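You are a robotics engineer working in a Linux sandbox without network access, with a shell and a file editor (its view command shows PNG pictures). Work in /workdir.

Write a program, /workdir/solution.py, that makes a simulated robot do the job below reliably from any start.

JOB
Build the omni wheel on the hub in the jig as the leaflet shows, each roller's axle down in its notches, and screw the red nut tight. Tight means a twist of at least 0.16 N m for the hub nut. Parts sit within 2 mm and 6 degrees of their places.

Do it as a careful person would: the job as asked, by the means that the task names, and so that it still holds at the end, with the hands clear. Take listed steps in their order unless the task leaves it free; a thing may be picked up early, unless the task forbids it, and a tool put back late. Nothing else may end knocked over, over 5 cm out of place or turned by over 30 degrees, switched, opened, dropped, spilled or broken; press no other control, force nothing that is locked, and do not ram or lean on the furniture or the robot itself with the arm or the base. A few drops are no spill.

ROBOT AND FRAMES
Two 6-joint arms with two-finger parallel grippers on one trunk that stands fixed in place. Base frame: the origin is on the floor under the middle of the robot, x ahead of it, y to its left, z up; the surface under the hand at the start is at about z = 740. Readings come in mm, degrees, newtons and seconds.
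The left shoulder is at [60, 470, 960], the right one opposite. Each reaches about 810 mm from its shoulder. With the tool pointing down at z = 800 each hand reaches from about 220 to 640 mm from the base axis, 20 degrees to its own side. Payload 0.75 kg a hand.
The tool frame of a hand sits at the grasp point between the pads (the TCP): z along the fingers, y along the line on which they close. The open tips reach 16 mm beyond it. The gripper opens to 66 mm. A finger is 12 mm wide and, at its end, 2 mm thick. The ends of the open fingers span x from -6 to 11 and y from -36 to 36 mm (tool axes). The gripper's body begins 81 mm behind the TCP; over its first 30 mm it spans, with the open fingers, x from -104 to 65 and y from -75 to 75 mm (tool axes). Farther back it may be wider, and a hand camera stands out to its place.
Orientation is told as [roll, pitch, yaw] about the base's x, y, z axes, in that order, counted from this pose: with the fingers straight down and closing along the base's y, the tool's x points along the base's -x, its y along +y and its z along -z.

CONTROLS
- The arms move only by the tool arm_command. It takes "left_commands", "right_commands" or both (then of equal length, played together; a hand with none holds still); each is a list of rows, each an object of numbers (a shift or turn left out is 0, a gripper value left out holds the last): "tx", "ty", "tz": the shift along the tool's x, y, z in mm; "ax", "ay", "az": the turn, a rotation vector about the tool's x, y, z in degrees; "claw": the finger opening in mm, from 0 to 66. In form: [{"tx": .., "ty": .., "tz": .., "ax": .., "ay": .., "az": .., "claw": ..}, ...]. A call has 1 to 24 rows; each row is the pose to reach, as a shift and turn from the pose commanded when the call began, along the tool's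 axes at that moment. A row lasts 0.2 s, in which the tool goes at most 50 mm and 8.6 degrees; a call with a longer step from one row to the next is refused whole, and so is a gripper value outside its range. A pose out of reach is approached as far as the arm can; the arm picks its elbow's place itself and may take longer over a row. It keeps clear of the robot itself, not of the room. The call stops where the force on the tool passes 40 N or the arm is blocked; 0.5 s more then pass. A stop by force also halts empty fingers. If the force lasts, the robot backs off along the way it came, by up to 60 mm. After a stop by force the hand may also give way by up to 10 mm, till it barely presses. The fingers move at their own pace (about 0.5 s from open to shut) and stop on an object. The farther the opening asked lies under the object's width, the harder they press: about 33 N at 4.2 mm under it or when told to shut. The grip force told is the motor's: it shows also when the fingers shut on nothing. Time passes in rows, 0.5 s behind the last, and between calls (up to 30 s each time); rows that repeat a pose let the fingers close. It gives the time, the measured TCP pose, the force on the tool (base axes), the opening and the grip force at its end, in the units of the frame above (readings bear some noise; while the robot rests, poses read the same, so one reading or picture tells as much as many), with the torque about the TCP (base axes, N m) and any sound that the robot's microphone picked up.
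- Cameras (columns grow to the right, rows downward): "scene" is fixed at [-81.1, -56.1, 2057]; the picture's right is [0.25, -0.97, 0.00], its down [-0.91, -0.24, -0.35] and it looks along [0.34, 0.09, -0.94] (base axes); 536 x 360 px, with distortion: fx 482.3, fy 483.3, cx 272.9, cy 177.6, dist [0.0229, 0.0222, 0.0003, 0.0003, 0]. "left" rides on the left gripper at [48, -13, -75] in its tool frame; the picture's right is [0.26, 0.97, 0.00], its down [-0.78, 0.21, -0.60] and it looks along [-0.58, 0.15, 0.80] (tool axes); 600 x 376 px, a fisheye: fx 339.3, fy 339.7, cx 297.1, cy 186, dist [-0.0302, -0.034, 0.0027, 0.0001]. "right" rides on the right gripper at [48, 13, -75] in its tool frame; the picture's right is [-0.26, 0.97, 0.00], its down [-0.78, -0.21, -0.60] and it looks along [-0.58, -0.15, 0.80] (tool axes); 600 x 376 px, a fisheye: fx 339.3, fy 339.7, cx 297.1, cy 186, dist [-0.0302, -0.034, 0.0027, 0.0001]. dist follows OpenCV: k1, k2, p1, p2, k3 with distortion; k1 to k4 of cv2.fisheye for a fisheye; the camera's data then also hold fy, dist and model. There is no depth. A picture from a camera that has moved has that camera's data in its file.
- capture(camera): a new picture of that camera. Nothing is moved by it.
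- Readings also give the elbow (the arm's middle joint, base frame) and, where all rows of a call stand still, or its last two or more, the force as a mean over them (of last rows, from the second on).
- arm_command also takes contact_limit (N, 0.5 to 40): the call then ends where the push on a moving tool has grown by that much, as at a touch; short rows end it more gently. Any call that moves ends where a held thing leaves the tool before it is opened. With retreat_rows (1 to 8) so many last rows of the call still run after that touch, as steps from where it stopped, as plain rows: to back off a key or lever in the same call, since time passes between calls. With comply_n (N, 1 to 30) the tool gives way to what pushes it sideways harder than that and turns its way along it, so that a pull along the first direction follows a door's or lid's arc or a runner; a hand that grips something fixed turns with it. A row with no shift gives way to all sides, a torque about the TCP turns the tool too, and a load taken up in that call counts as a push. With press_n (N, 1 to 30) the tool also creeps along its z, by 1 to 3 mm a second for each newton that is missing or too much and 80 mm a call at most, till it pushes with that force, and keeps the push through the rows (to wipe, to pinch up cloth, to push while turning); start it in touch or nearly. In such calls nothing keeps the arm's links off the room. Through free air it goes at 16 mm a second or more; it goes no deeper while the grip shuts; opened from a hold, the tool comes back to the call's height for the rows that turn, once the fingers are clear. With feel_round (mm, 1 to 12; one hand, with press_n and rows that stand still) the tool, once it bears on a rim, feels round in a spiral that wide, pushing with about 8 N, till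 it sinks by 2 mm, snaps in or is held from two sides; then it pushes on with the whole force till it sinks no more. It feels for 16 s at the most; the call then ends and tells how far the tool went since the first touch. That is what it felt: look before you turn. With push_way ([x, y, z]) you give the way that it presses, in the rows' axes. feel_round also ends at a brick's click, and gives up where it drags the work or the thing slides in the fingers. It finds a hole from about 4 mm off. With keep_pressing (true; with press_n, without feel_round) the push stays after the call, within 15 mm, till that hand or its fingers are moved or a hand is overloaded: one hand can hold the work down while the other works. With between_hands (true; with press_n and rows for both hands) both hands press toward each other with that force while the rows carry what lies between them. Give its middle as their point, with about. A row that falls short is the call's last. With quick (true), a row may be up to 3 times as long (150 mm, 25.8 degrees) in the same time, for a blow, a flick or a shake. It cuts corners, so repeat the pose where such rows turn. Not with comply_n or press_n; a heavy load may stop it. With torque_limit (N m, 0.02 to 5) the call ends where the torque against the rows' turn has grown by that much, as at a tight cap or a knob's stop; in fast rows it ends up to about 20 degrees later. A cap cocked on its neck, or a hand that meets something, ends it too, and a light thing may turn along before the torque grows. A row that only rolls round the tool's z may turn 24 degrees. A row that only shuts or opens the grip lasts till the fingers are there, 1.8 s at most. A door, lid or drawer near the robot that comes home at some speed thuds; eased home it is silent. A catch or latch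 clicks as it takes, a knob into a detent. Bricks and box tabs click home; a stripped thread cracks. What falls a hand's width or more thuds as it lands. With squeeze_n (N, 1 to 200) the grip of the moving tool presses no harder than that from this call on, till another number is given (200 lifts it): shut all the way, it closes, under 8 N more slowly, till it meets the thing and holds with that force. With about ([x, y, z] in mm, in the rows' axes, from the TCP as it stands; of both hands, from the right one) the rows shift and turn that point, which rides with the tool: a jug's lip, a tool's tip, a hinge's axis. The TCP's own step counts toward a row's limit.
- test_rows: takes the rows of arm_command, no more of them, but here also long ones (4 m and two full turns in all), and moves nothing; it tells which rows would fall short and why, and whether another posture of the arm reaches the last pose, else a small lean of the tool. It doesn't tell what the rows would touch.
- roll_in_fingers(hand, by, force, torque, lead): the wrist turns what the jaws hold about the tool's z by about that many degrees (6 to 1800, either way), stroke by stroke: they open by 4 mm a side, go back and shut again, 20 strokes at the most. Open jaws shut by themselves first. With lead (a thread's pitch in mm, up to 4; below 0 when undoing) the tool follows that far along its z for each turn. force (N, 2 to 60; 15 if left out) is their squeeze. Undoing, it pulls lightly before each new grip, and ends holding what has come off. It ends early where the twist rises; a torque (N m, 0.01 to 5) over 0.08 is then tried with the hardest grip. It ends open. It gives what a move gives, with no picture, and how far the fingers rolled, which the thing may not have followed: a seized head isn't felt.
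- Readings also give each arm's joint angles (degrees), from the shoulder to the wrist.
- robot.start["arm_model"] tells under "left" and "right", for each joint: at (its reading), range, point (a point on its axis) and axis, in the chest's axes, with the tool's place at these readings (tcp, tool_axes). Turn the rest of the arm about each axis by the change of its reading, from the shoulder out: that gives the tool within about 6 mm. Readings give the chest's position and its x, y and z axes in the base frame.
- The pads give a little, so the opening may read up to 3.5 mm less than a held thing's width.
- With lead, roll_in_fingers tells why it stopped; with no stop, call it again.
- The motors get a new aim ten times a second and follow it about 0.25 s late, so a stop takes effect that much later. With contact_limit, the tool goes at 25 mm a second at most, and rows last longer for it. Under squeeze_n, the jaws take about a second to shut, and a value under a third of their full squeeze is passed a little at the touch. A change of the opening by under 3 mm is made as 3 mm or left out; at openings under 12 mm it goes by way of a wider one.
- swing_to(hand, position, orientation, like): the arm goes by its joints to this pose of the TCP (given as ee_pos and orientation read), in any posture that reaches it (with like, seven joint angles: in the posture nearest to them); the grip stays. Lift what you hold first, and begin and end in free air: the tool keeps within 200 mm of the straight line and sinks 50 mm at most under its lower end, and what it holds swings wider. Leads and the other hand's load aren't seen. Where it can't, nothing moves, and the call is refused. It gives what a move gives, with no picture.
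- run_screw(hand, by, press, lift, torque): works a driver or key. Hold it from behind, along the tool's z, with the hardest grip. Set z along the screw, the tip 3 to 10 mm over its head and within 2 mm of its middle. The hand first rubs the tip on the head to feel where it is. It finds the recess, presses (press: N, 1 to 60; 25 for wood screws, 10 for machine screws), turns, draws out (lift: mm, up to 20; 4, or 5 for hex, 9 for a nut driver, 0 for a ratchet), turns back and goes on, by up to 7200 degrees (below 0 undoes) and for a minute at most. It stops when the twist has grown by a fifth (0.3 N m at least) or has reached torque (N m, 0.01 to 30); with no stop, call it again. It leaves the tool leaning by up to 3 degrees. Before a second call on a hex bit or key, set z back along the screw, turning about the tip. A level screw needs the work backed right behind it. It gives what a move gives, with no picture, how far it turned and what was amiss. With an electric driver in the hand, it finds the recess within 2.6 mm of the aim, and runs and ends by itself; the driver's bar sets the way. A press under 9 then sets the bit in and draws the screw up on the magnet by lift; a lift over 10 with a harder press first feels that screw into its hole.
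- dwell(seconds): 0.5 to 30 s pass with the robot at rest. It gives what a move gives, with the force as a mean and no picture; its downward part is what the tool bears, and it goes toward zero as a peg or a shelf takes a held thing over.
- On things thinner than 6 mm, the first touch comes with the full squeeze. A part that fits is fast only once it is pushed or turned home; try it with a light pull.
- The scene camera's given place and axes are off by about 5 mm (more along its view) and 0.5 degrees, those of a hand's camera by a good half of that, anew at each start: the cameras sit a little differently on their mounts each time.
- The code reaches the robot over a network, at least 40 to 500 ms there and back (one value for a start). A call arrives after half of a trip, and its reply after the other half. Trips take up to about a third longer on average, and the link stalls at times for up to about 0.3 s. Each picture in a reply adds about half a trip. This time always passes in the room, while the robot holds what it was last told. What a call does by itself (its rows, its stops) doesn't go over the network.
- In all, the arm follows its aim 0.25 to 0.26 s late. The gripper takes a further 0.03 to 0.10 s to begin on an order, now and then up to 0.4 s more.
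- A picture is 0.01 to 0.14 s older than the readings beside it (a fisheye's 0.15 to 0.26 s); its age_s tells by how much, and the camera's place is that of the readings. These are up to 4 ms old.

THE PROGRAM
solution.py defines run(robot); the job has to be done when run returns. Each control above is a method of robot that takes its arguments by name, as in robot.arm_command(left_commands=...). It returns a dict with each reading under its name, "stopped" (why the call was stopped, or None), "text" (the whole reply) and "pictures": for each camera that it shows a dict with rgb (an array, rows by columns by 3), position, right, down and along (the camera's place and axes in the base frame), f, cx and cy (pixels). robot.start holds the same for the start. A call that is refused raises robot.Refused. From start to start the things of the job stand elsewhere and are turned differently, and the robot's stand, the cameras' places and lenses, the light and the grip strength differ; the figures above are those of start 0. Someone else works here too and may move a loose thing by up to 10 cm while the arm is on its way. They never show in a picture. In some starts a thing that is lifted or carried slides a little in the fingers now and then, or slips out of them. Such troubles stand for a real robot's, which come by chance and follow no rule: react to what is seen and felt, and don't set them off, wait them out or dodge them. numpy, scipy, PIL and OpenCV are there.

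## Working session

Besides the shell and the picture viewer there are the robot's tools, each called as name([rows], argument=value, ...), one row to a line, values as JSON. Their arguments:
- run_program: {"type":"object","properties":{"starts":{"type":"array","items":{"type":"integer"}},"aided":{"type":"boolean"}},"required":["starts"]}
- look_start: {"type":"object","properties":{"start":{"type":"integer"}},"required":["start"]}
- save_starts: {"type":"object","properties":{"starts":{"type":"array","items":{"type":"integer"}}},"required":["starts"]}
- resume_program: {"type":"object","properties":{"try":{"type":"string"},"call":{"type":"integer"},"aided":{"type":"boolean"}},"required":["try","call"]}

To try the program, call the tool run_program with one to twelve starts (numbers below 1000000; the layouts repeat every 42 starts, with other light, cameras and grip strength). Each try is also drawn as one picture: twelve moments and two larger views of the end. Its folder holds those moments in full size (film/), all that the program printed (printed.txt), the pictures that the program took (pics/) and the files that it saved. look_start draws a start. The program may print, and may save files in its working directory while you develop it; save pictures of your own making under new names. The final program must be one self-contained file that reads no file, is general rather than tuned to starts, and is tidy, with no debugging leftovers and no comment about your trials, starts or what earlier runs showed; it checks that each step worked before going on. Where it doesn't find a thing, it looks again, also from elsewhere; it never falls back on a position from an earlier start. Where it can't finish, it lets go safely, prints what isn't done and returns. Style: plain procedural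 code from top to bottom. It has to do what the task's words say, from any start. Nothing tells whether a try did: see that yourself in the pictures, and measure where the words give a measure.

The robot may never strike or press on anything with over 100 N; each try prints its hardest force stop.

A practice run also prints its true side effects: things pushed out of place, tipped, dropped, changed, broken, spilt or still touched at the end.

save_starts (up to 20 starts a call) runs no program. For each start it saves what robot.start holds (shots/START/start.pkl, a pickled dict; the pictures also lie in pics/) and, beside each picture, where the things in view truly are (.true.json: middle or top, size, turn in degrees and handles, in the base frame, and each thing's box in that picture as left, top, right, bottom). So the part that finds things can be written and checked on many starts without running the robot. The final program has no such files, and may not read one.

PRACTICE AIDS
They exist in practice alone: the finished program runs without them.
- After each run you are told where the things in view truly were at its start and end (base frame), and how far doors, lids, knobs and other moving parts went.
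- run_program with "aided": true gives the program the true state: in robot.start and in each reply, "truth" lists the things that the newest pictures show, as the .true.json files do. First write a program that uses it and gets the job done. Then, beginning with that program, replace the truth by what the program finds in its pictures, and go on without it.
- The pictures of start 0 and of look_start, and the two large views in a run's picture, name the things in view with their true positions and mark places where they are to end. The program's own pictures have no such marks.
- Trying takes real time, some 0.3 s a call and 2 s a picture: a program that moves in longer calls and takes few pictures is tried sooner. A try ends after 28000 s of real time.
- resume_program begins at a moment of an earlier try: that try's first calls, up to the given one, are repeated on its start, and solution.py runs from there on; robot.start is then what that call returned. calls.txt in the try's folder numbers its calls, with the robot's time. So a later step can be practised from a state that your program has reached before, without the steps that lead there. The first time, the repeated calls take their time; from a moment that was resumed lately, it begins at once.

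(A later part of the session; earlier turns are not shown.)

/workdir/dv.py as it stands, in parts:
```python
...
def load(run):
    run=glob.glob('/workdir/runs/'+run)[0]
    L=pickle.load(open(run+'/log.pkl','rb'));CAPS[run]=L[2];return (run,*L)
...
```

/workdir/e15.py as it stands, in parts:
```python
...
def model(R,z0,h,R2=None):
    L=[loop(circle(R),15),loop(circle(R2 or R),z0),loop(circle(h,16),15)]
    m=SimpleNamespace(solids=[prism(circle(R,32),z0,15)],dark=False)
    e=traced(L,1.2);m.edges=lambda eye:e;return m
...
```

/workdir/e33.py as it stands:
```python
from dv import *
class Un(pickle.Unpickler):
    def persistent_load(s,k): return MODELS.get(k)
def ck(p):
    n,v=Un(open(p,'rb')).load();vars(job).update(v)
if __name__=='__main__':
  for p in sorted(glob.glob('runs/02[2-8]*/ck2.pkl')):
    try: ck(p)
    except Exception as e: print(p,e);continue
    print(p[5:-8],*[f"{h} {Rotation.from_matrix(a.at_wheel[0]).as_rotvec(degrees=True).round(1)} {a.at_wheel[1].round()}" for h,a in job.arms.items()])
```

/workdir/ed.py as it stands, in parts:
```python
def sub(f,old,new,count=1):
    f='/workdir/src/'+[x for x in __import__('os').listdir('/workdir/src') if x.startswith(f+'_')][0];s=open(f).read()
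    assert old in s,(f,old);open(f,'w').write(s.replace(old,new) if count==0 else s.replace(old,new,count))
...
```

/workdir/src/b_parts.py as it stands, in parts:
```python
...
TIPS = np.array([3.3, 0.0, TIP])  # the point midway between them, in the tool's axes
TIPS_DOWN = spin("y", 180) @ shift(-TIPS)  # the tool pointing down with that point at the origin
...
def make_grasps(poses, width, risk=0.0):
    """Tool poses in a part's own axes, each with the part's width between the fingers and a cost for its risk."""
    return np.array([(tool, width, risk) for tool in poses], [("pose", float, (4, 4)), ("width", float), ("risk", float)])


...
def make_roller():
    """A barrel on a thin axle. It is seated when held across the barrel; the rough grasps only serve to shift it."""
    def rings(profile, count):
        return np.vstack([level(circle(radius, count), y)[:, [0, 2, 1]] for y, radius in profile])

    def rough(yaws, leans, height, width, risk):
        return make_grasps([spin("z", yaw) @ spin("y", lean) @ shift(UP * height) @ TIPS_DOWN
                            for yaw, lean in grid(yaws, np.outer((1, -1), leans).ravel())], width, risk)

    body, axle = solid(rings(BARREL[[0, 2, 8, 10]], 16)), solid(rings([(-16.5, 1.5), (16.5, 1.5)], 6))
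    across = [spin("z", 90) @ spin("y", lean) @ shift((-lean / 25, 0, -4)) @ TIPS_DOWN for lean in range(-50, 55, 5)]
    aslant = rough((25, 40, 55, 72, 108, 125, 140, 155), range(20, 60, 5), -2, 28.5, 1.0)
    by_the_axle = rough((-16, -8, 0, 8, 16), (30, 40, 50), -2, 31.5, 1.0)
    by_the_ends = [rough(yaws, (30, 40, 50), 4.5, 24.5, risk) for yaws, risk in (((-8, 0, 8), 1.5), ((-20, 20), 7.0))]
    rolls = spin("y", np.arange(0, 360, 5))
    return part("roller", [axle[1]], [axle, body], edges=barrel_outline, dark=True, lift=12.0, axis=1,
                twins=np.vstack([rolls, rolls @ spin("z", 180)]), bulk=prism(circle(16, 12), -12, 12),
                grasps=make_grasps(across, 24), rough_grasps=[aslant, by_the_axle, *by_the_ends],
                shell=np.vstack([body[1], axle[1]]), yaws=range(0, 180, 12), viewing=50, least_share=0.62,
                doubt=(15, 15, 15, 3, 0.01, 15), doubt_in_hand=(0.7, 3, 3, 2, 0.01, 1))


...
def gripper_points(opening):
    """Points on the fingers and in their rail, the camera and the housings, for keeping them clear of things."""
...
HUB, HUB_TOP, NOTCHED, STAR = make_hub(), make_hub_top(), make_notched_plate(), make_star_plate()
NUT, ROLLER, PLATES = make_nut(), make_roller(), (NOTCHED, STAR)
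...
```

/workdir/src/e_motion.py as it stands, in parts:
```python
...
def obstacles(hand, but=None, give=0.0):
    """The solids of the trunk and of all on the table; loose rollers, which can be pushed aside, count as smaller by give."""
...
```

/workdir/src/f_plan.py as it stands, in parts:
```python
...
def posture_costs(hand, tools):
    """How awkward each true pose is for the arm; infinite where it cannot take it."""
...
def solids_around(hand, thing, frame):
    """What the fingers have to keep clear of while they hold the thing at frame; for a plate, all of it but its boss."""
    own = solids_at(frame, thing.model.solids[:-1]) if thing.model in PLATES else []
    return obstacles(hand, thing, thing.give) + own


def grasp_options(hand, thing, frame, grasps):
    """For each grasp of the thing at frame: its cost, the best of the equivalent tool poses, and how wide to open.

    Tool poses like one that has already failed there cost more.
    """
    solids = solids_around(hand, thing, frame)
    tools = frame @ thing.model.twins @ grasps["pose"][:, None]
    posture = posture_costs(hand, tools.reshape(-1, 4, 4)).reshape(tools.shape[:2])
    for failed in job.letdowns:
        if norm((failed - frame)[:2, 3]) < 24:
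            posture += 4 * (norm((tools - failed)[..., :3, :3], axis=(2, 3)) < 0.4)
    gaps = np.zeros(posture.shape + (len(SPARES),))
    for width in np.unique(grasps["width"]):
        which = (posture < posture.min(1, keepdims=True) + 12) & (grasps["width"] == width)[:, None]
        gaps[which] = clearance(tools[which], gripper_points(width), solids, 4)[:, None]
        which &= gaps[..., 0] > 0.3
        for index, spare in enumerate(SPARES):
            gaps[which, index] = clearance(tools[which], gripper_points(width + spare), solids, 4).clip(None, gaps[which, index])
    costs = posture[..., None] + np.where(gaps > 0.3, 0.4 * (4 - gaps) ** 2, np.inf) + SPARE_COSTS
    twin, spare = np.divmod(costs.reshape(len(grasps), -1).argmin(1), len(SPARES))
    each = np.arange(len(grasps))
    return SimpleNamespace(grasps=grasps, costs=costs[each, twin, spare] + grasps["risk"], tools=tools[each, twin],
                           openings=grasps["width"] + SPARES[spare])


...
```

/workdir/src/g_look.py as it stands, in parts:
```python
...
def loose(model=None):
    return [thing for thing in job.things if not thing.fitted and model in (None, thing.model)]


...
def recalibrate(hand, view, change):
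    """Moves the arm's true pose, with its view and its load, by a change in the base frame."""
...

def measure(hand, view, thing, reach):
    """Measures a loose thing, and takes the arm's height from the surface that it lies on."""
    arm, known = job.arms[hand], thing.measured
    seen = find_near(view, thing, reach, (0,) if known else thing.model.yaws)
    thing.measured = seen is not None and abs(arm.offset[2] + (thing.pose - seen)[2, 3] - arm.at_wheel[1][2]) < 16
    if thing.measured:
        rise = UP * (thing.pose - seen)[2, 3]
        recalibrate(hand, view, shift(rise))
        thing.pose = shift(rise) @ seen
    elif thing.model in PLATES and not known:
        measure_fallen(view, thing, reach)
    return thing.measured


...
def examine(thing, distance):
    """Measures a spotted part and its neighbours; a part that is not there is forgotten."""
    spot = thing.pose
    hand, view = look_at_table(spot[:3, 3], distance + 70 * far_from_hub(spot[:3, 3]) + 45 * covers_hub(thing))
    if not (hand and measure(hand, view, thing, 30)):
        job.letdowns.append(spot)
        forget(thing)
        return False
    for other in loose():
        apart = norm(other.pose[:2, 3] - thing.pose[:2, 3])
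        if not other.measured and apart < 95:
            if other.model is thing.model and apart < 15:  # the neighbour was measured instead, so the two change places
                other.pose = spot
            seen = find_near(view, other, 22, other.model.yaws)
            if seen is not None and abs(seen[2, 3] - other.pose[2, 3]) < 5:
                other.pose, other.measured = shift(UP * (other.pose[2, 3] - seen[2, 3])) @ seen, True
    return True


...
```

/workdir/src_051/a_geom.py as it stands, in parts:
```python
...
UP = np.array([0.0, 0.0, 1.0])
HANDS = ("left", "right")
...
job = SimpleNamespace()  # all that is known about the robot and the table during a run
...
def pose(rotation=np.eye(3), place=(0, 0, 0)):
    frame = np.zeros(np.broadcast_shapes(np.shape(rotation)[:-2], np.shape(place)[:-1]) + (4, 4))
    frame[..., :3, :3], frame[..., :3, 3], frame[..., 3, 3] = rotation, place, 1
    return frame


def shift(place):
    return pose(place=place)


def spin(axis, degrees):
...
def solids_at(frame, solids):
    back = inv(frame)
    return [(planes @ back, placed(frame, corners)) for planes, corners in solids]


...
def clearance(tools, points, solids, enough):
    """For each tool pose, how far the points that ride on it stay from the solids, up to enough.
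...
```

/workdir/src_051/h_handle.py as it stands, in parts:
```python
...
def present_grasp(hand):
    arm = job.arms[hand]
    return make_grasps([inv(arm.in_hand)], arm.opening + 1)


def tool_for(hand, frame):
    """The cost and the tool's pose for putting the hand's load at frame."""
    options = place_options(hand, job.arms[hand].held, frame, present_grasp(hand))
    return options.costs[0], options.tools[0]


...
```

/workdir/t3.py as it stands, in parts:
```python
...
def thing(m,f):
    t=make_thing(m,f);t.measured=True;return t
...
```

```bash
cd /workdir && cat > e80.py <<'E'
from e33 import *
ck('runs/052_start3034/ck9.pkl')
for t in job.things: print(t.model.name,t.pose[:3,3],t.measured,t.fitted)
print([c.round() for _,c in job.fixtures][-1])
run,fits,moves,_=load('052_start3034')
Fs=[F for F in fits if F['pic'][0]==498]
for F in Fs: print(F['model'],F.get('count'),F.get('share'),F['pose'][:3,3],F['pose'][:3,1])
r=[t for t in loose(ROLLER)][0]
for place in ((638,86,752),(631,69,752)):
  for yaw in (0,30,60,90,120,150):
    r.pose=shift(place)@spin('z',yaw);r.measured=True
    grasps=np.concatenate([ROLLER.grasps,*ROLLER.rough_grasps])
    out=[]
    for hand in HANDS:
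        job.arms[hand].turn,job.arms[hand].offset=job.arms[hand].at_wheel
        c=grasp_options(hand,r,r.pose,grasps).costs
        f=job.fixtures;job.fixtures=f[:-1];c2=grasp_options(hand,r,r.pose,grasps).costs;job.fixtures=f
        th=job.things;job.things=[r];c3=grasp_options(hand,r,r.pose,grasps).costs;job.things=th
        out.append((hand,c.min().round(1),c2.min().round(1),c3.min().round(1)))
    print(place,yaw,out)
E
python3 e80.py; grep -n "" runs/052_start3034/log.txt | sed -n '788,812p' | cut -c1-170
```

```text
hub [489.14 133.09 740.03] True True
notched plate [489.13 133.13 771.83] True True
star plate [366. 122. 740.] False False
nut [578. 174. 740.] False False
nut [ 540. -284.  740.] False False
nut [ 540. -332.  740.] False False
roller [489.16  83.15 783.4 ] True True
roller [524.51  97.82 783.39] True True
roller [453.74 168.48 783.27] True True
roller [439.12 133.11 783.32] True True
roller [489.09 183.15 783.27] True True
roller [539.12 133.19 783.35] True True
roller [524.45 168.53 783.3 ] True True
roller [634.  92. 752.] False False
roller [ 628. -270.  752.] False False
roller [ 700. -272.  752.] False False
[[ 692.   54.  740.]
 [ 726.  388.  740.]
 [ 891.   34.  740.]
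 [ 925.  368.  740.]
 [ 806.   42. 1010.]
 [ 840.  376. 1010.]]
roller 41 0.7321428571428571 [638.32  86.21 754.02] [-0.99  0.14 -0.01]
roller 53 0.8833333333333333 [637.94  86.44 754.19] [0.17 0.47 0.87]
roller 40 0.7142857142857143 [638.46  86.08 753.78] [-0.99  0.16 -0.03]
roller 35 0.625 [638.36  86.3  754.06] [-1.    0.05 -0.02]
roller 40 0.7142857142857143 [638.35  86.16 753.88] [-0.99  0.15 -0.03]
roller 25 0.45454545454545453 [641.69  83.82 745.54] [ 0.06 -1.   -0.02]
roller 24 0.42857142857142855 [635.02  89.49 754.38] [-0.18 -0.98 -0.01]
roller 28 0.509090909090909 [632.27  92.04 757.53] [-0.02 -1.   -0.02]
roller 40 0.7142857142857143 [638.46  86.08 753.78] [-0.99  0.16 -0.03]
roller 35 0.625 [638.36  86.3  754.06] [-1.    0.05 -0.02]
roller 40 0.7142857142857143 [638.35  86.16 753.88] [-0.99  0.15 -0.03]
roller 25 0.45454545454545453 [641.69  83.82 745.54] [ 0.06 -1.   -0.02]
roller 24 0.42857142857142855 [635.02  89.49 754.38] [-0.18 -0.98 -0.01]
roller 28 0.509090909090909 [632.27  92.04 757.53] [-0.02 -1.   -0.02]
(638, 86, 752) 0 [('left', np.float64(6.8), np.float64(6.8), np.float64(5.0)), ('right', np.float64(inf), np.float64(inf), np.float64(inf))]
(638, 86, 752) 30 [('left', np.float64(5.5), np.float64(5.5), np.float64(4.7)), ('right', np.float64(inf), np.float64(inf), np.float64(inf))]
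(638, 86, 752) 60 [('left', np.float64(7.3), np.float64(7.3), np.float64(4.4)), ('right', np.float64(inf), np.float64(inf), np.float64(inf))]
(638, 86, 752) 90 [('left', np.float64(7.2), np.float64(7.2), np.float64(5.1)), ('right', np.float64(inf), np.float64(inf), np.float64(inf))]
(638, 86, 752) 120 [('left', np.float64(5.6), np.float64(5.6), np.float64(5.0)), ('right', np.float64(inf), np.float64(inf), np.float64(inf))]
(638, 86, 752) 150 [('left', np.float64(6.9), np.float64(6.9), np.float64(5.1)), ('right', np.float64(inf), np.float64(inf), np.float64(inf))]
(631, 69, 752) 0 [('left', np.float64(13.1), np.float64(13.1), np.float64(5.3)), ('right', np.float64(inf), np.float64(inf), np.float64(inf))]
(631, 69, 752) 30 [('left', np.float64(13.6), np.float64(13.6), np.float64(5.0)), ('right', np.float64(inf), np.float64(inf), np.float64(inf))]
(631, 69, 752) 60 [('left', np.float64(7.9), np.float64(7.9), np.float64(5.0)), ('right', np.float64(inf), np.float64(inf), np.float64(inf))]
(631, 69, 752) 90 [('left', np.float64(9.0), np.float64(9.0), np.float64(5.3)), ('right', np.float64(inf), np.float64(inf), np.float64(inf))]
(631, 69, 752) 120 [('left', np.float64(8.0), np.float64(8.0), np.float64(5.4)), ('right', np.float64(inf), np.float64(inf), np.float64(inf))]
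(631, 69, 752) 150 [('left', np.float64(10.7), np.float64(10.7), np.float64(5.5)), ('right', np.float64(inf), np.float64(inf), np.float64(inf))]
788: 496   673  examine roller[634.  92. 752.] 50
789: 497   676   travel left <[609.6 115.8 807.7] y152.2 t30.0> err [ 0.  -1.1 -2.2] [ 0.5  0.5 -0.1] j [-30.  66.  44. -15.  44.   4.] True
790: 498   676   fit roller #498 41 0.73 d [ 4.3 -5.8  2. ] own [-5.3 -4.9  2. ] rot [-0.8  0.  -2.3]
791: 498   676   fit roller #498 53 0.88 d [ 3.9 -5.6  2.2] own [ 3.9 -0.9  5.9] rot [ 1.9  7.4 -9.4]
792: 498   676   fit roller #498 40 0.71 d [-9.8  6.1  9.8] own [ 4.7 10.4  9.9] rot [-0.7  0.2 -0.6]
793: 498   676   fit roller #498 35 0.62 d [-2.   1.3  2.1] own [1.4 1.9 2.1] rot [-0.3  0.  -4.5]
794: 498   676   fit roller #498 40 0.71 d [ 6.  -3.8 -6.1] own [-2.9 -6.4 -6.2] rot [-0.9  0.  -0.5]
795: 498   676   fit roller #498 25 0.45 d [-6.5  3.9  1.5] own [ 6.4 -4.1  1.5] rot [-0.3  0.   2. ]
796: 498   676   fit roller #498 24 0.43 d [-5.3  4.5  2.4] own [ 5.9 -3.8  2.3] rot [-0.1  0.  -2.3]
797: 498   676   fit roller #498 28 0.51 d [-0.1  2.1 -2.5] own [ 0.1 -2.1 -2.5] rot [-0.4  0.  -2.7]
798: 498   676   fit roller #498 40 0.71 d [-9.8  6.1  9.8] own [ 4.7 10.4  9.9] rot [-0.7  0.2 -0.6]
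799: 498   676   fit roller #498 35 0.62 d [-2.   1.3  2.1] own [1.4 1.9 2.1] rot [-0.3  0.  -4.5]
800: 498   676   fit roller #498 40 0.71 d [ 6.  -3.8 -6.1] own [-2.9 -6.4 -6.2] rot [-0.9  0.  -0.5]
801: 498   676   fit roller #498 25 0.45 d [-6.5  3.9  1.5] own [ 6.4 -4.1  1.5] rot [-0.3  0.   2. ]
802: 498   676   fit roller #498 24 0.43 d [-5.3  4.5  2.4] own [ 5.9 -3.8  2.3] rot [-0.1  0.  -2.3]
803: 498   676   fit roller #498 28 0.51 d [-0.1  2.1 -2.5] own [ 0.1 -2.1 -2.5] rot [-0.4  0.  -2.7]
804: 498   676  -> True
805: 498   676 -> roller[638.  86. 752.]
806: 498   676 plan_move roller[638.  86. 752.] [.] -> plan(left inf w24 <[453.8  97.8 783.4] y-135.0 t0.1>)
807: 498   676 locate roller 3
808: 498   676  survey
809: 500   694   travel left <[ 119.9  628.7 1005.6] y-112.7 t4.8> err [2.  0.4 4. ] [ 0.3 -0.   0.1] j [ 69. -25. 119.   0.  85.  -1.] True
810: 501   694 -> roller[638.  86. 752.]
811: 501   694 plan_move roller[638.  86. 752.] [.] -> plan(left inf w24 <[453.8  97.8 783.4] y-135.0 t0.1>)
812: 501   694 locate roller 3
```

```bash
cd /workdir && cat > e80.py <<'E'
from e33 import *
ck('runs/052_start3034/ck9.pkl')
run,fits,moves,_=load('052_start3034')
Fs=[F for F in fits if F['pic'][0]==498]
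r=[t for t in loose(ROLLER)][0]
r.pose=shift(-2*UP)@Fs[1]['pose'];r.measured=True
grasps=np.concatenate([ROLLER.grasps,*ROLLER.rough_grasps])
for hand in HANDS: job.arms[hand].turn,job.arms[hand].offset=job.arms[hand].at_wheel
for dz in (0,2,3.2):
  r.pose=shift((dz-2)*UP)@Fs[1]['pose']
  o=grasp_options('left',r,r.pose,grasps);i=np.argsort(o.costs)[:5];print(dz,o.costs[i],i,len(ROLLER.grasps))
  more=make_grasps([spin("z", 90) @ spin("y", lean) @ shift((-lean / 25, 0, -4)) @ TIPS_DOWN for lean in (55,60,65,70,80,90,-55,-60,-65,-70,-80,-90)],24)
  o=grasp_options('left',r,r.pose,more);print(o.costs)
  f=job.fixtures;job.fixtures=f[:-1];o=grasp_options('left',r,r.pose,grasps);job.fixtures=f;i=np.argsort(o.costs)[:5];print(' no leaflet',o.costs[i],i)
  th=job.things;job.things=[r];o=grasp_options('left',r,r.pose,grasps);job.things=th;i=np.argsort(o.costs)[:5];print(' no wheel',o.costs[i],i)
E
python3 e80.py; sed -n '/^def confirm_roller/,/^def [a-z]/p' src/c_vision.py; sed -n '/^def glide/,$p' src/e_motion.py; grep -l "" /dev/null; python3 - <<'E'
import glob,pickle,numpy as np
n=0
for p in sorted(glob.glob('/workdir/runs/0[345]*/log.pkl')):
    try: L=pickle.load(open(p,'rb'))
    except Exception as e: continue
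    seen=set()
    for F in L[0]:
        if F['model']=='roller' and F['share']>0.8 and F['count']>35 and abs(F['pose'][2,1])>0.6 and F['pose'][2,3]<772:
            k=tuple((F['pose'][:2,3]/20).round())
            if k not in seen: seen.add(k);print(p[14:-8],F['pic'][0],F['pose'][:3,3].round(),F['pose'][:3,1].round(2),F['share'])
E
```

```text
0 [inf inf inf inf inf] [0 1 2 3 4] 21
[inf inf inf inf inf inf inf inf inf inf inf inf]
 no leaflet [inf inf inf inf inf] [0 1 2 3 4]
 no wheel [5.44 5.68 5.87 5.95 5.96] [60 59 75 76 83]
2 [14.9 17.8  inf  inf  inf] [ 0 20  2  1  4] 21
[15.73   inf   inf   inf   inf   inf 10.63 14.4    inf   inf   inf   inf]
 no leaflet [14.9 17.8  inf  inf  inf] [ 0 20  2  1  4]
 no wheel [5.01 5.05 5.42 5.43 5.55] [76 75 74 60 83]
3.2 [14.1  15.67   inf   inf   inf] [ 0 20  2  1  4] 21
[10.56   inf 19.03   inf   inf   inf  8.55 11.94 20.82   inf   inf   inf]
 no leaflet [14.1  15.67   inf   inf   inf] [ 0 20  2  1  4]
 no wheel [4.99 5.04 5.4  5.42 5.53] [76 75 74 60 83]
def confirm_roller(view, first, guess, shifts, blockers):
    """The best fit of a roller, if a first one leaves doubt; its outline is nearly square, and dark neighbours blur it."""
    def merit(seen):
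        axle = axle_contrast(view, seen.pose, blockers)
        if seen.count <= 18 or axle < 0.45 or blackness(view, seen.pose, blockers) < (0.3 if axle > 0.7 else 0.78):
            return 0.0
        return seen.share + 0.4 * axle - 0.008 * abs((seen.pose - guess)[2, 3])

    if merit(first) > 1.2:
        return first
    whole, sight = search_any_roller(view, guess, shifts, blockers), first.pose[:3, 3] - view.camera[:3, 3]
    fits = [first, whole] if whole.share > 0.72 else [first]
    for picture in (view, bleached(view)):
        for yaw, rise in grid((0, 90), (-8, 0, 8)):
            start = shift(sight * (rise + (guess - first.pose)[2, 3]) / sight[2]) @ first.pose
            fits.append(search(picture, ROLLER, [turned(start, UP * (yaw + more)) for more in spread(30, 10)],
                               grid(spread(5, 1), spread(5, 1), [0]), blockers, ROLLER.doubt, tries=1, blur=1.0))
    best = max(fits, key=merit)
    return best if merit(best) else SimpleNamespace(pose=first.pose, count=0, share=0.0)


def glide(hand, goal, way, until, stride=3.5, steer=0.6, push=6):
    """Steps the lead point along the way toward its goal, until it is that far short of it.

    Each step corrects the drift across the way, toward and away from the shoulder only gently, as
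    the elbow jumps when it reverses. A point that is held up is pushed with some newtons and then
    relieved. The result is how far short it ended.
    """
    arm = job.arms[hand]
    outward = unit((goal - SHOULDERS[hand]) * (1, 1, 0))
    lag, free = 0.0, np.clip(arm.force[2], 3, 6)
    for _ in range(30):
        here = lead_point(hand)
        short = (goal - here) @ way
        if short < until + 0.8 or lag > 3 + push or lag > 3 and arm.force[2] > free + push:
            break
        step = min(stride, short - until)
        across = steer * (goal - here - short * way)
        across -= (across @ outward - np.clip(across @ outward, -0.3 * step, 0.3 * step)) * outward
        if not nudge(hand, step * way + across):
            lag = 0.0
            break
        lag = max(0.0, lag + step + (here - lead_point(hand)) @ way)
    if lag > 6 or lag > 3 and arm.force[2] > free + 3:
        nudge(hand, -lag * way)
    return float((goal - lead_point(hand)) @ way)


def set_claw(hand, opening, **options):
    send(hand, [job.arms[hand].aim], opening, **options)


032_start18 393 [515. 181. 753.] [ 0.68  0.4  -0.61] 0.9166666666666666
034_start30 314 [446.  96. 753.] [0.54 0.11 0.83] 0.8529411764705882
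037_start101 151 [368.  -4. 728.] [-0.32  0.62  0.71] 0.803921568627451
037_start102 437 [521. 168. 753.] [ 0.67  0.38 -0.64] 0.8611111111111112
037_start114 406 [449. 102. 756.] [-0.56 -0.06 -0.83] 0.9142857142857143
037_start114 409 [453. 100. 756.] [-0.52 -0.08 -0.85] 0.8611111111111112
037_start93 87 [640.  -1. 756.] [ 0.1  -0.54 -0.83] 0.9803921568627451
037_start93 92 [648. -13. 757.] [-0.07  0.52  0.85] 0.9193548387096774
047_start1026 479 [515. 174. 755.] [ 0.65  0.39 -0.65] 0.9166666666666666
052_start3034 498 [638.  86. 754.] [0.17 0.47 0.87] 0.8833333333333333
```

```bash
cd /workdir && cat > e81.py <<'E'
from e33 import *
ck('runs/052_start3034/ck1.pkl')
run,fits,moves,_=load('052_start3034')
F=[F for F in fits if F['pic'][0]==39]
for f in F: print(f['model'],f['count'],f['share'],f['pose'][:3,3])
F27=[f for f in fits if f['pic'][0]==27][-1]
print([ (n,r['right_gripper_width']) for n,k,kw,r in moves if 36<=n<=40])
arm=job.arms['right'];t=loose(NOTCHED)[0];t.pose=F[-1]['pose'];t.measured=True
tool=F[-1]['camera']@inv(arm.mount)
arm.held=t;arm.in_hand=inv(tool)@t.pose;arm.opening=[r['right_gripper_width'] for n,k,kw,r in moves if n==38][0]
print(arm.in_hand,inv(arm.in_hand)@np.r_[TIPS,1])
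fr=shift((362,-36,740))@spin('z',80)
print(tool_for('right',fr)[0])
g=present_grasp('right');tools=shift(3*UP)@fr@t.model.twins@g['pose'][0]
print(posture_costs('right',tools))
for w in (0,6,12,18):
    print(w,clearance(tools,gripper_points(g['width'][0]+w),obstacles('right',t),4),clearance(tools,gripper_points(g['width'][0]+w),solids_at(shift(3*UP)@fr,t.model.solids[:-1]),4))
E
python3 e81.py; sed -n '/^def clearance/,/^def [a-z]/p' src/a_geom.py
```

```text
notched plate 504 0.9064748201438849 [ 502.63 -149.95  760.86]
[(36, 52.9), (37, 33.2), (38, 33.2), (40, 33.2)]
[[-0.34 -0.94  0.    3.63]
 [-0.94  0.34 -0.01 -0.03]
 [ 0.   -0.   -1.   19.24]
 [ 0.    0.    0.    1.  ]] [0.07 0.34 3.94 1.  ]
inf
[0.3   inf 0.25 0.  ]
0 [4. 4. 4. 4.] [0.12 0.12 0.12 0.12]
6 [4. 4. 4. 4.] [0.11 0.11 0.11 0.11]
12 [4. 4. 4. 4.] [0.09 0.09 0.09 0.09]
18 [4. 4. 4. 4.] [0.08 0.08 0.08 0.08]
def clearance(tools, points, solids, enough):
    """For each tool pose, how far the points that ride on it stay from the solids, up to enough.

    Points far behind the finger tips lie far apart, so they count as balls.
    """
    radii = np.interp(points[:, 2], (-81, -20), (9, 0))
    cloud = placed(tools, points).reshape(-1, 3)
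    order = np.argsort(cloud[:, 2])
    x, y, z = cloud[order].T.copy()
    gaps = np.full(len(cloud), enough + 9.0)
    for planes, corners in solids:
        low, high = corners.min(0) - enough - 9, corners.max(0) + enough + 9
        end = np.searchsorted(z, high[2])
        near = order[:end][(x[:end] > low[0]) & (x[:end] < high[0]) & (y[:end] > low[1]) & (y[:end] < high[1])]
        gaps[near] = np.minimum(gaps[near], (planes[:, :3] @ cloud[near].T + planes[:, 3:]).max(0))
    return (gaps.reshape(len(tools), len(points)) - radii).min(1).clip(None, enough)


def traced(lines, step=2.0):
```

```bash
cd /workdir && cat > p90.py <<'E'
exec(open('ed.py').read())
sub('f','''    Tool poses like one that has already failed there cost more.
    """
    solids = solids_around(hand, thing, frame)
''','''    Tool poses like one that has already failed there cost more. A load in the hand may touch the fingers anywhere.
    """
    solids = obstacles(hand, thing, thing.give) if job.arms[hand].held is thing else solids_around(hand, thing, frame)
''')
sub('b','''    by_the_axle = rough(''','''    steep = rough((90,), (54, 58), -3, 24, 1.0)
    by_the_axle = rough(''')
sub('b','rough_grasps=[aslant, by_the_axle','rough_grasps=[aslant, steep, by_the_axle')
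sub('g','''def measure(hand, view, thing, reach):''','''def at_rest(thing, seen):
    """The seen pose, brought to the height of what the thing lies on; a roller that is tipped onto its axle's end is higher."""
    now, before = (2.7 * (thing.model is ROLLER and abs(frame[2, 1]) > 0.75) for frame in (seen, thing.pose))
    return shift(UP * ((thing.pose - seen)[2, 3] + now - before)) @ seen


def measure(hand, view, thing, reach):''')
sub('g','''        rise = UP * (thing.pose - seen)[2, 3]
        recalibrate(hand, view, shift(rise))
        thing.pose = shift(rise) @ seen
''','''        thing.pose = at_rest(thing, seen)
        recalibrate(hand, view, thing.pose @ inv(seen))
''')
sub('g','other.pose, other.measured = shift(UP * (other.pose[2, 3] - seen[2, 3])) @ seen, True','other.pose, other.measured = at_rest(other, seen), True')
E
python3 p90.py && python3 e81.py | sed -n 8,9p; cat src/z_dev.py | tail -60; cat extra.py; python3 mk.py 9 13 runs/052_start3034/ck9.pkl; sed -n 494,499p runs/052_start3034/calls.txt | cut -c1-150; grep -n "^5[34][0-9]" runs/052_start3034/calls.txt | cut -c1-100
```

```text
[0.3   inf 0.25 0.  ]
0 [4. 4. 4. 4.] [0.12 0.12 0.12 0.12]
                D.moves.append((D.n,k,kw,{a:b for a,b in r.items() if a not in('pictures','truth')}))
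                odd=[l for l in r['text'].split('\n') if not l.startswith(('left','right','time_s','chest','stop')) and l.strip()]
                if r['stopped'] or any(w in r['text'] for w in('out of reach','thud','click','crack','sound')): P('!!',k,r['stopped'],str(odd)[:400])
            return r
        return f
def short(x):
    if isinstance(x,np.ndarray) and x.shape==(4,4): return '<%s y%.1f t%.1f>'%(x[:3,3],np.degrees(np.arctan2(x[1,0],x[0,0])),np.degrees(np.arccos(min(1,abs(x[2,2])))))
    if isinstance(x,SimpleNamespace):
        if hasattr(x,'model'): return x.model.name+(str(x.pose[:3,3].round()) if x.pose is not None else '')
        if hasattr(x,'cost'): return ('plan(%s %.1f w%d %s)'%(x.hand,x.cost,x.width,x.seat and short(x.seat.pose)) if hasattr(x,'hand') else 'noplan')
        return getattr(x,'name','.')
    if isinstance(x,(list,tuple)): return '['+' '.join(short(y) for y in x[:2])+']' if len(x)<3 else '[%d]'%len(x)
    if isinstance(x,float): return '%.1f'%x
    return getattr(x,'__name__',None) or (str(x) if np.size(x)<4 else '..')
def wrap(name,pre=True):
    f=globals()[name]
    def g(*a,**k):
        if pre: P(name,*map(short,a))
        D.depth+=1
        try: r=f(*a,**k)
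        finally: D.depth-=1
        if not pre: P(name,*map(short,a),'->',short(r))
        elif r is not None: P('->',short(r))
        return r
    globals()[name]=g
_search=search
def search(view,model,guesses,shifts,blockers,doubt,**k):
    r=_search(view,model,guesses,shifts,blockers,doubt,**k)
    if D.pic[1]!='scene':
        g=min(guesses,key=lambda g:norm(turn_between(g,r.pose)));e=inv(g)@r.pose
        P('fit',model.name,'#%d'%D.pic[0],r.count,'%.2f'%r.share,'d',r.pose[:3,3]-g[:3,3],'own',e[:3,3],'rot',turn_between(np.eye(4),e))
        D.fits.append(dict(pic=D.pic,lens={a:b for a,b in view.lens.items() if a!='rgb'},camera=view.camera,vb=view.blockers,blockers=[(p.astype(np.float32),c[:0]) for p,c in blockers],model=model.name,guess=g,pose=r.pose,share=r.share,count=r.count,doubt=doubt))
    return r
_nudge=nudge
def nudge(hand,step):
    a=tool_now(hand);r=_nudge(hand,step);b=tool_now(hand)
    P('nudge',step,'got',(b-a)[:3,3],'F',job.arms[hand].force[2],'off',(inv(D.seat)@b@job.arms[hand].in_hand)[:3,3] if getattr(D,'seat',None) is not None and job.arms[hand].held else '');return r
_travel=travel
def travel(hand,goal,*a,**k):
    r=_travel(hand,goal,*a,**k);b=tool_now(hand)
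    P('travel',hand,short(goal),'err',(b-goal)[:3,3],turn_between(goal,b),'j',joints_for(hand,job.arms[hand].reading).round(),r);return r
for n in WRAP_PRE: wrap(n)
for n in WRAP_POST: wrap(n,False)
class Pk(pickle.Pickler):
    def persistent_id(s,o):
        if o is job.robot: return 'robot'
        for k,m in MODELS.items():
            if o is m: return k
class Un(pickle.Unpickler):
    def persistent_load(s,k): return MODELS.get(k)
def checkpoint(k):
    with open('ck%d.pkl'%k,'wb') as f: Pk(f).dump((D.n,vars(job)))
    P('=== checkpoint',k);print('ck',k,'call',D.n,'t',round(D.t))
def restore(robot,data):
    import io,zlib
    D.n,v=Un(io.BytesIO(zlib.decompress(base64.b64decode(data)))).load();vars(job).update(v);job.robot=robot
def dev_run(robot,body):
    try: body(Rob(robot))
    except Exception: P(traceback.format_exc());print(traceback.format_exc()[-700:])
    finally: pickle.dump((D.fits,D.moves,D.truth),open('log.pkl','wb'))
_sr=seat_roller
def seat_roller(roller,plan):
    D.seat=plan.seat.pose
    try: return _sr(roller,plan)
    finally: D.seat=None
494 671.0 s arm_command
495 672.8 s arm_command
496 673.0 s capture
497 675.8 s arm_command
498 676.0 s capture
499 690.7 s arm_command
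530:530 803.1 s arm_command
531:531 803.3 s capture
532:532 807.4 s arm_command
533:533 807.6 s capture
534:534 814.5 s arm_command
535:535 817.8 s arm_command
536:536 823.3 s arm_command
537:537 823.5 s capture
538:538 829.1 s arm_command
539:539 829.2 s capture
540:540 843.1 s arm_command
541:541 843.3 s capture
542:542 850.2 s arm_command
543:543 850.3 s capture
544:544 856.1 s arm_command
545:545 856.2 s capture
546:546 870.4 s arm_command
547:547 870.5 s capture
548:548 877.7 s arm_command
549:549 877.8 s capture
```

```bash
cd /workdir && python3 e81.py | sed -n 7p
```

```text
0.0008410707483020358
```

resume_program(try="052_start3034", call=496)

```text
start 3034: the program ran to its end; ended at 1132 s after 265 calls; force stops 0; side effects: none; picture: runs/053_start3034/film.png
truly, at the start (base frame, mm): notched plate middle [503.0, -152.0, 747.0], turned 147.0 degrees; star plate middle [357.0, 114.0, 748.0], turned 3.0 degrees; rubber roller middle [533.0, 419.0, 752.0], turned 165.0 degrees; rubber roller middle [615.0, 417.0, 752.0], turned 93.0 degrees; rubber roller middle [481.0, 14.0, 752.0], turned 4.0 degrees; rubber roller middle [458.0, 422.0, 752.0], turned -93.0 degrees; rubber roller middle [468.0, 370.0, 761.0], turned -19.0 degrees; rubber roller middle [361.0, 354.0, 752.0], turned -156.0 degrees; rubber roller middle [442.0, 214.0, 752.0], turned -6.0 degrees; rubber roller middle [570.0, 115.0, 752.0], turned 61.0 degrees; wheel hub middle [490.0, 130.0, 782.0], turned -90.0 degrees; parts board middle [512.0, 313.0, 746.0], turned -92.0 degrees; red lead middle [443.0, -315.0, 743.0]; red plug middle [537.0, -339.0, 746.0], turned -90.0 degrees
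truly, at the end (base frame, mm): notched plate middle [490.0, 131.0, 779.0], turned 89.0 degrees; star plate middle [490.0, 131.0, 795.0], turned -1.0 degrees; rubber roller middle [490.0, 180.0, 784.0], turned 89.0 degrees; rubber roller middle [489.0, 81.0, 784.0], turned 89.0 degrees; rubber roller middle [539.0, 131.0, 784.0], turned -1.0 degrees; rubber roller middle [524.0, 95.0, 784.0], turned 134.0 degrees; rubber roller middle [525.0, 166.0, 784.0], turned -136.0 degrees; rubber roller middle [455.0, 167.0, 784.0], turned -46.0 degrees; rubber roller middle [440.0, 132.0, 784.0], turned -1.0 degrees; rubber roller middle [454.0, 96.0, 784.0], turned -135.0 degrees; hub nut middle [490.0, 130.0, 812.0], turned -83.0 degrees; black lead middle [438.0, -420.0, 743.0]
ck 10 call 555 t 758
ck 11 call 595 t 806
ck 12 call 759 t 1123
ck 13 call 761 t 1132
```

```bash
cd /workdir && grep -v "nudge\|glide\|fit roller" runs/053_start3034/log.txt | cut -c1-150 | grep -v "set_claw\|move_straight\|let_go\|-> True" | awk '$1<530 || $1>594' | head -120; cat src/i_nut.py
```

```text
 496     0 locate roller 3
 496     0  examine roller[634.  92. 752.] 50
 497   676   travel left <[609.6 115.8 807.7] y152.2 t30.0> err [ 0.4 -0.6 -3.2] [ 0.3  0.5 -0.1] j [-30.  66.  44. -15.  43.   5.] True
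 498   676 -> roller[638.  86. 755.]
 498   676 plan_move roller[638.  86. 755.] [.] -> plan(left 20.2 w24 None)
 498   676 take roller[638.  86. 755.] plan(left 20.2 w24 None)
 500   696  travel left <[613.8  95.4 795.5] y32.3 t30.1> err [ 1.4  0.1 -0.3] [0.  0.3 0.4] j [-35.  70.  37.   2.  45. 111.] True
 512   706 put_down left <[380. -50. 752.] y144.0 t0.0>
 513   710  travel left <[383.8 -43.4 781.1] y48.0 t51.0> err [-0.2  0.9 -2.5] [ 0.3  0.1 -0.1] j [-42.  73.  48. -64.  64. 116.] True
 517   715 locate roller 3
 517   715  examine roller[381. -50. 752.] 50
 518   720   travel left <[374.2 -39.1 816. ] y120.0 t10.0> err [ 0.2  0.2 -1.7] [0.1 0.3 0. ] j [-57.  63.  43.  -6.  63.   2.] True
 519   720 -> roller[369. -44. 752.]
 519   720 plan_move roller[369. -44. 752.] [.] -> plan(left 0.5 w24 <[453.8  97.8 783.4] y-135.0 t0.1>)
 519   720 take roller[369. -44. 752.] plan(left 0.5 w24 <[453.8  97.8 783.4] y-135.0 t0.1>)
 520   725  travel left <[361.1 -40.6 798.7] y54.7 t10.4> err [ 1.9 -1.7  1.5] [-0.3 -0.1  0.3] j [-59.  63.  47.  -3.  59.  64.] True
 595   806   fit star plate #595 393 0.91 d [0.3 0.3 1.2] own [-0.3  0.3  1.2] rot [ 0.  -0.1 -0. ]
 595   806   fit hub top #595 14 0.88 d [-0.  -0.  -0.4] own [-0.  -0.  -0.4] rot [ 0. -0.  0.]
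 595   806 === checkpoint 11
 595   806 locate nut 3
 595   806  examine nut[578. 174. 740.] 50
 596   810   travel left <[572.1 189.5 803.2] y-150.5 t15.0> err [-0.1 -1.  -2.1] [0.2 0.3 0. ] j [-24.  63.  46. -17.  64. -50.] True
 597   810   fit nut #597 106 0.86 d [ 2.5 -1.6  0.2] own [ 2.5 -1.6  0.2] rot [-1.5 -1.  -0. ]
 597   810 -> nut[581. 172. 740.]
 597   810 plan_move nut[581. 172. 740.] [.] -> plan(left 0.9 w32 <[489.1 133.2 802.4] y-90.0 t0.1>)
 597   810 take nut[581. 172. 740.] plan(left 0.9 w32 <[489.1 133.2 802.4] y-90.0 t0.1>)
 598   814  travel left <[573.9 173.8 795.8] y-179.7 t11.1> err [ 0.2 -1.4 -0.8] [-0.1  0.1  0.4] j [-30.  65.  42.   0.  65. -33.] True
 599   814  fit nut #599 107 0.85 d [-2.8  2.5 -4.1] own [-2.8  2.6 -4. ] rot [1.1 1.7 0. ]
 609   824  fit nut #609 91 0.73 d [ 0.9  0.2 -1.2] own [ 0.9  0.2 -1.2] rot [-0.8 -1.7  0. ]
 609   824 start_nut nut[578. 177. 761.] plan(left 0.9 w32 <[489.1 133.2 802.4] y-90.0 t0.1>)
 609   824  hover left <[489.1 133.2 812.2] y60.0 t0.1> 16
 610   828   travel left <[489.3 133.1 862.9] y-119.9 t9.5> err [ 1.8 -3.1 -0.5] [-0.3 -0.3 -0.1] j [ -40.   59.   41.    5.   83. -103.] True
 611   828   fit star plate #611 190 0.94 d [-1.3  1.  -1.6] own [-1.  -1.3 -1.6] rot [ 0.   0.1 -0.2]
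 611   828   fit nut #611 100 0.81 d [ 0.1  0.2 -0.1] own [ 0.2 -0.  -0.1] rot [ 0.6 -0.7 -0. ]
 612   830   travel left <[489.3 133.1 850.9] y-119.9 t9.5> err [ 2.3 -2.9  1.6] [-0.4 -0.2  0. ] j [ -40.   59.   43.    5.   81. -103.] True
 613   830   fit star plate #613 203 0.94 d [ 0.2 -0.3 -0.2] own [ 0.3  0.2 -0.2] rot [ 0.1 -0.1  0.1]
 613   830   fit nut #613 101 0.80 d [-0.  0.  0.] own [0. 0. 0.] rot [ 0.5 -0.3  0. ]
 613   830  line_up left <[489.1 133.2 802.4] y-90.0 t0.1> 15.3 [0.8 0.8]
 617   833   fit star plate #617 199 0.95 d [-0.3  0.4 -1. ] own [-0.4 -0.3 -1. ] rot [-0.1  0.1  0.2]
 617   833   fit nut #617 101 0.81 d [ 0.  -0.1  0.2] own [-0.1 -0.1  0.2] rot [ 0.4 -0.3  0. ]
 627   841   fit star plate #627 196 0.89 d [ 0.7 -0.2  0.8] own [0.2 0.7 0.8] rot [ 0.  -0.1 -0. ]
 627   841   fit nut #627 101 0.82 d [ 0.1 -0.1  0.5] own [-0.  -0.1  0.5] rot [-0.3 -0.6  0. ]
 629   842   fit star plate #629 188 0.92 d [0. 0. 0.] own [-0.  0.  0.] rot [-0. -0. -0.]
 629   842   fit nut #629 99 0.80 d [ 0.  0. -0.] own [ 0.1 -0.  -0. ] rot [-0.1 -0.1  0. ]
 632   856  turn_nut left .. -> False
 633   856  fit star plate #633 230 0.84 d [ 0.8 -1.4  3.8] own [1.5 0.8 3.8] rot [ 0.6 -0.3 -2.4]
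 633   856  fit nut #633 82 0.67 d [ 1.1 -0.1  1.2] own [-1.  -0.2  1.3] rot [-1.8  3.   0. ]
 635   859 screw_nut nut[489. 133. 811.] <[489.1 133.2 802.4] y-90.0 t0.1>
 637   871  travel left <[489.5 136.5 848.5] y-96.0 t0.1> err [ 1.4 -0.6  0.6] [-0.2 -0.2  0. ] j [ -36.   56.   48.   -5.   76. -119.] True
 638   871   fit star plate #638 237 0.90 d [ 0.3  0.1 -1.1] own [-0.1  0.3 -1.1] rot [-0.1 -0.1  0.5]
 638   871   fit nut #638 100 0.81 d [ 0.2 -0.  -1.3] own [ 0.   0.2 -1.3] rot [-0.2 -0.1 -0. ]
 647   889  turn_nut left .. -> False
 652   904  travel left <[489.5 136.5 847.2] y-96.0 t0.1> err [ 0.4 -1.8 -1.5] [ 0.  -0.1 -0.4] j [ -36.   57.   48.   -5.   76. -119.] True
 653   904   fit star plate #653 232 0.91 d [ 0.3 -0.9 -0.1] own [ 0.9  0.3 -0.1] rot [ 0.  -0.1 -0.3]
 653   904   fit nut #653 99 0.80 d [ 0.1  0.1 -1. ] own [-0.1  0.1 -1. ] rot [-0.3 -0.1  0. ]
 661   923  turn_nut left .. -> False
 666   938  travel left <[489.5 136.5 846.2] y-96.0 t0.1> err [ 1.4 -3.3  1.3] [ 0.1 -0.1 -0.5] j [ -36.   57.   47.   -5.   77. -119.] True
 667   938   fit star plate #667 260 0.91 d [ 0.2  0.6 -0.1] own [-0.6  0.2 -0.1] rot [-0.1  0.2  0.8]
 667   938   fit nut #667 99 0.80 d [-0.1  0.  -1.3] own [-0.  -0.1 -1.3] rot [ 0.2 -0.1  0. ]
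 675   955  turn_nut left .. -> False
 680   971  travel left <[489.5 136.5 844.9] y-96.0 t0.1> err [ 0.8 -2.5 -0.5] [-0.1 -0.2 -0.1] j [ -36.   57.   47.   -5.   76. -120.] True
 681   971   fit star plate #681 249 0.90 d [-0.  -0.3  0.1] own [ 0.3 -0.   0.1] rot [ 0.  -0.1  0.6]
 681   971   fit nut #681 104 0.84 d [ 0.  0. -1.] own [-0.  0. -1.] rot [-0.1 -0.1 -0. ]
 689   988  turn_nut left .. -> False
 694  1004  travel left <[489.5 136.5 843.9] y-96.0 t0.1> err [ 1.  -3.1 -0.1] [-0.1 -0.1 -0.3] j [ -36.   57.   47.   -5.   76. -120.] True
 695  1004   fit star plate #695 241 0.91 d [-0.8  0.4 -0. ] own [-0.4 -0.8 -0. ] rot [-0.   0.   0.8]
 695  1004   fit nut #695 99 0.80 d [ 0.1 -0.  -1.3] own [-0.   0.1 -1.3] rot [ 0.2 -0.1 -0. ]
 703  1020  turn_nut left .. -> False
 707  1035  travel left <[489.8 136.4 842.6] y-102.0 t0.1> err [ 1.8 -2.7 -0. ] [-0.  -0.1 -0.3] j [ -36.   57.   47.   -5.   76. -115.] True
 708  1035   fit star plate #708 251 0.91 d [ 0.7 -0.5 -0.2] own [ 0.5  0.7 -0.2] rot [-0. -0. -1.]
 708  1035   fit nut #708 100 0.81 d [-0.1  0.1 -1. ] own [-0.1 -0.1 -1. ] rot [-0.1 -0.   0. ]
 716  1052  turn_nut left .. -> False
 721  1067  travel left <[489.5 136.5 841.6] y-96.0 t0.1> err [ 1.3 -2.9  1.2] [-0.1 -0.3 -0.4] j [ -36.   57.   48.   -5.   76. -120.] True
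 722  1067   fit star plate #722 254 0.91 d [0.3 0.  0.1] own [-0.   0.3  0.1] rot [-0.1 -0.  -0.4]
 722  1067   fit nut #722 99 0.80 d [-0.1  0.1 -1.1] own [-0.1 -0.1 -1.1] rot [ 0.1 -0.3 -0. ]
 730  1082  turn_nut left .. -> False
 734  1093  travel left <[489.5 136.5 840.5] y-96.0 t0.1> err [ 1.  -2.9 -0.2] [ 0.   0.1 -0.3] j [ -36.   58.   47.   -5.   76. -120.] True
 735  1093   fit star plate #735 245 0.91 d [-0.2  0.5 -0.1] own [-0.5 -0.2 -0.1] rot [ 0.1 -0.   1.1]
 735  1093   fit nut #735 99 0.80 d [ 0.1 -0.1 -1. ] own [ 0.1  0.1 -1. ] rot [-0.2 -0.  -0. ]
 742  1103   !! arm_command stopped in row 12 (left hand): the torque grew by the amount asked; the commanded pose is now the measured one []
 746  1110  travel left <[489.8 136.4 839.6] y-102.0 t0.1> err [ 1.8 -1.2  1.8] [-0.3 -0.3 -0.4] j [ -36.   57.   48.   -5.   75. -114.] True
 747  1110   fit star plate #747 269 0.91 d [-0.4  0.2  0. ] own [-0.2 -0.4  0. ] rot [-0.1 -0.  -0.3]
 747  1110   fit nut #747 102 0.82 d [ 0.  -0.1 -0.3] own [ 0.1  0.  -0.3] rot [ 0.1  0.2 -0. ]
 754  1117   !! arm_command stopped in row 3 (left hand): the torque grew by the amount asked; the commanded pose is now the measured one []
 758  1123  travel left <[489.5 136.5 839.2] y-96.0 t0.1> err [ 0.2 -0.4  0.4] [-0.1 -0.3  0.1] j [ -36.   57.   49.   -5.   75. -121.] True
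 759  1123   fit star plate #759 251 0.93 d [ 0.2 -0.1 -0. ] own [ 0.1  0.2 -0. ] rot [-0.   0.1 -0.6]
 759  1123   fit nut #759 96 0.78 d [ 0.  -0.1  0.1] own [0.1 0.  0.1] rot [ 0.3  0.2 -0. ]
 759  1123 === checkpoint 12
 761  1132 travel left <[ 118.7  628.5 1005.8] y-111.1 t4.9> err [0.6 1.  4.6] [ 0.1 -0.3 -0. ] j [ 70. -25. 119.  -0.  86.   0.] True
 761  1132 === checkpoint 13
# ------------------------------------------------------------------ the nut

PITCH = 1.5
TWIST = 0.24  # N m at which the nut counts as tight, with a good margin


def turn_nut(hand, stroke):
    """Turns the nut along the stroke with the hardest grip; tells whether the twist stopped it."""
    set_claw(hand, 0, squeeze_n=200)
    drops = 1 + PITCH * STROKE_STEP * np.arange(len(stroke)) / 360
    follow(hand, (shift(-drops[:, None] * UP) @ stroke)[1:], torque_limit=TWIST)
    return "torque" in job.arms[hand].stopped


def release_nut(hand):
    set_claw(hand, 50)
    job.arms[hand].held = None
    move_straight(hand, 20 * UP)


def sight_nut(hand, nut, seat):
    """Measures how high the nut stands on the stud; tells whether it is there."""
    view = look(hand)
    if not sight_wheel(hand, view, 12):
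        return False
    seen = search(view, NUT, [nut.pose], grid([0], [0], spread(6, 1)), [], (0.3, 0.3, 5, 1, 1, 0.01), tries=1, blur=1.2)
    if seen.share > 0.5 and norm((seen.pose - seat)[:2, 3]) < 1.5:
        nut.pose = shift(UP * (seen.pose - seat)[2, 3]) @ seat
        return True
    return False


def lower_nut(hand, seat, stud_top):
    """Lowers the nut over the stud, centring it under a light push; tells whether it seems to be on."""
    glide(hand, seat[:3, 3], -UP, stud_top - 8, stride=1.5, steer=0.4, push=2)
    for play in (0.6, 0.8, 1.1, 1.5):
        watch_load(hand)
        error = lead_point(hand) - seat[:3, 3]
        if not holding(hand) or norm(error[:2]) < play and error[2] < stud_top - 1.5:
            return holding(hand)
        nudge(hand, error * (-1, -1, 0) - UP)
    return False


def start_nut(nut, plan):
    """Sets the nut on the stud and gives it a first turn, in which it strays unless it is on; tells whether it is."""
    hand, seat = plan.hand, plan.seat.pose
    arm = job.arms[hand]
    stud_top = job.hub.pose[2, 3] + STUD_TOP - seat[2, 3]
    arm.turn, arm.offset = arm.at_wheel
    for _ in range(4):
        options = stroke_options(hand, shift(UP * (stud_top - 3.5)) @ seat, present_grasp(hand))
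        if not (holding(hand) and np.isfinite(options.costs[0])):
            return False
        stroke = options.tools[0]
        if hover(hand, stroke[0] @ arm.in_hand, 16) and line_up(hand, seat, stud_top + 2, (0.8, 0.8)):
            if lower_nut(hand, seat, stud_top):
                turn_nut(hand, stroke)
                if not (watch_load(hand, 16) and norm((nut.pose - seat)[:2, 3]) > 2.5):
                    nut.pose = shift(UP * (stud_top - 4.5)) @ seat
                    release_nut(hand)
                    return True
            move_straight(hand, 18 * UP)
    return False


def screw_nut(nut, seat):
    """Screws the nut down on its seat until the twist stops two strokes in a row; tells whether it stayed on the stud.

    Near the seat the strokes are short, so that fingers that slip on the tight nut stay on it.
    """
    stops, strokes_at_seat = [], 0
    for _ in range(60):
        options = {hand: stroke_options(hand, nut.pose, NUT.grasps) for hand in HANDS}
        hand = min(HANDS, key=lambda hand: options[hand].costs.min() + job.arms[hand].parked)
        arm, stroke = job.arms[hand], inv(nut.pose) @ options[hand].tools[options[hand].costs.argmin()]
        use(hand)
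        arm.turn, arm.offset = arm.at_wheel
        for height in (18, 35, None):
            if not height:
                return False
            travel(hand, shift(UP * height) @ nut.pose @ stroke[0], 50)
            if sight_nut(hand, nut, seat):
                break
        gap = max((nut.pose - seat)[2, 3], 0)
        if gap < 1 and (stops[-2:] == [True] * 2 or strokes_at_seat > 9 and any(stops[-5:])):
            return True
        if stops[-5:] == [True] * 5 or strokes_at_seat > 14:
            break
        stroke = nut.pose @ stroke[:int((90 + 240 * gap / PITCH * (True not in stops[-3:])) / STROKE_STEP)]
        if abs(glide(hand, placed(stroke[0], TIPS), -UP, 0.5, stride=4)) < 3:
            stops.append(turn_nut(hand, stroke))
            strokes_at_seat += gap < 1
        release_nut(hand)
    raise Trouble("the nut would not screw down tight")
```

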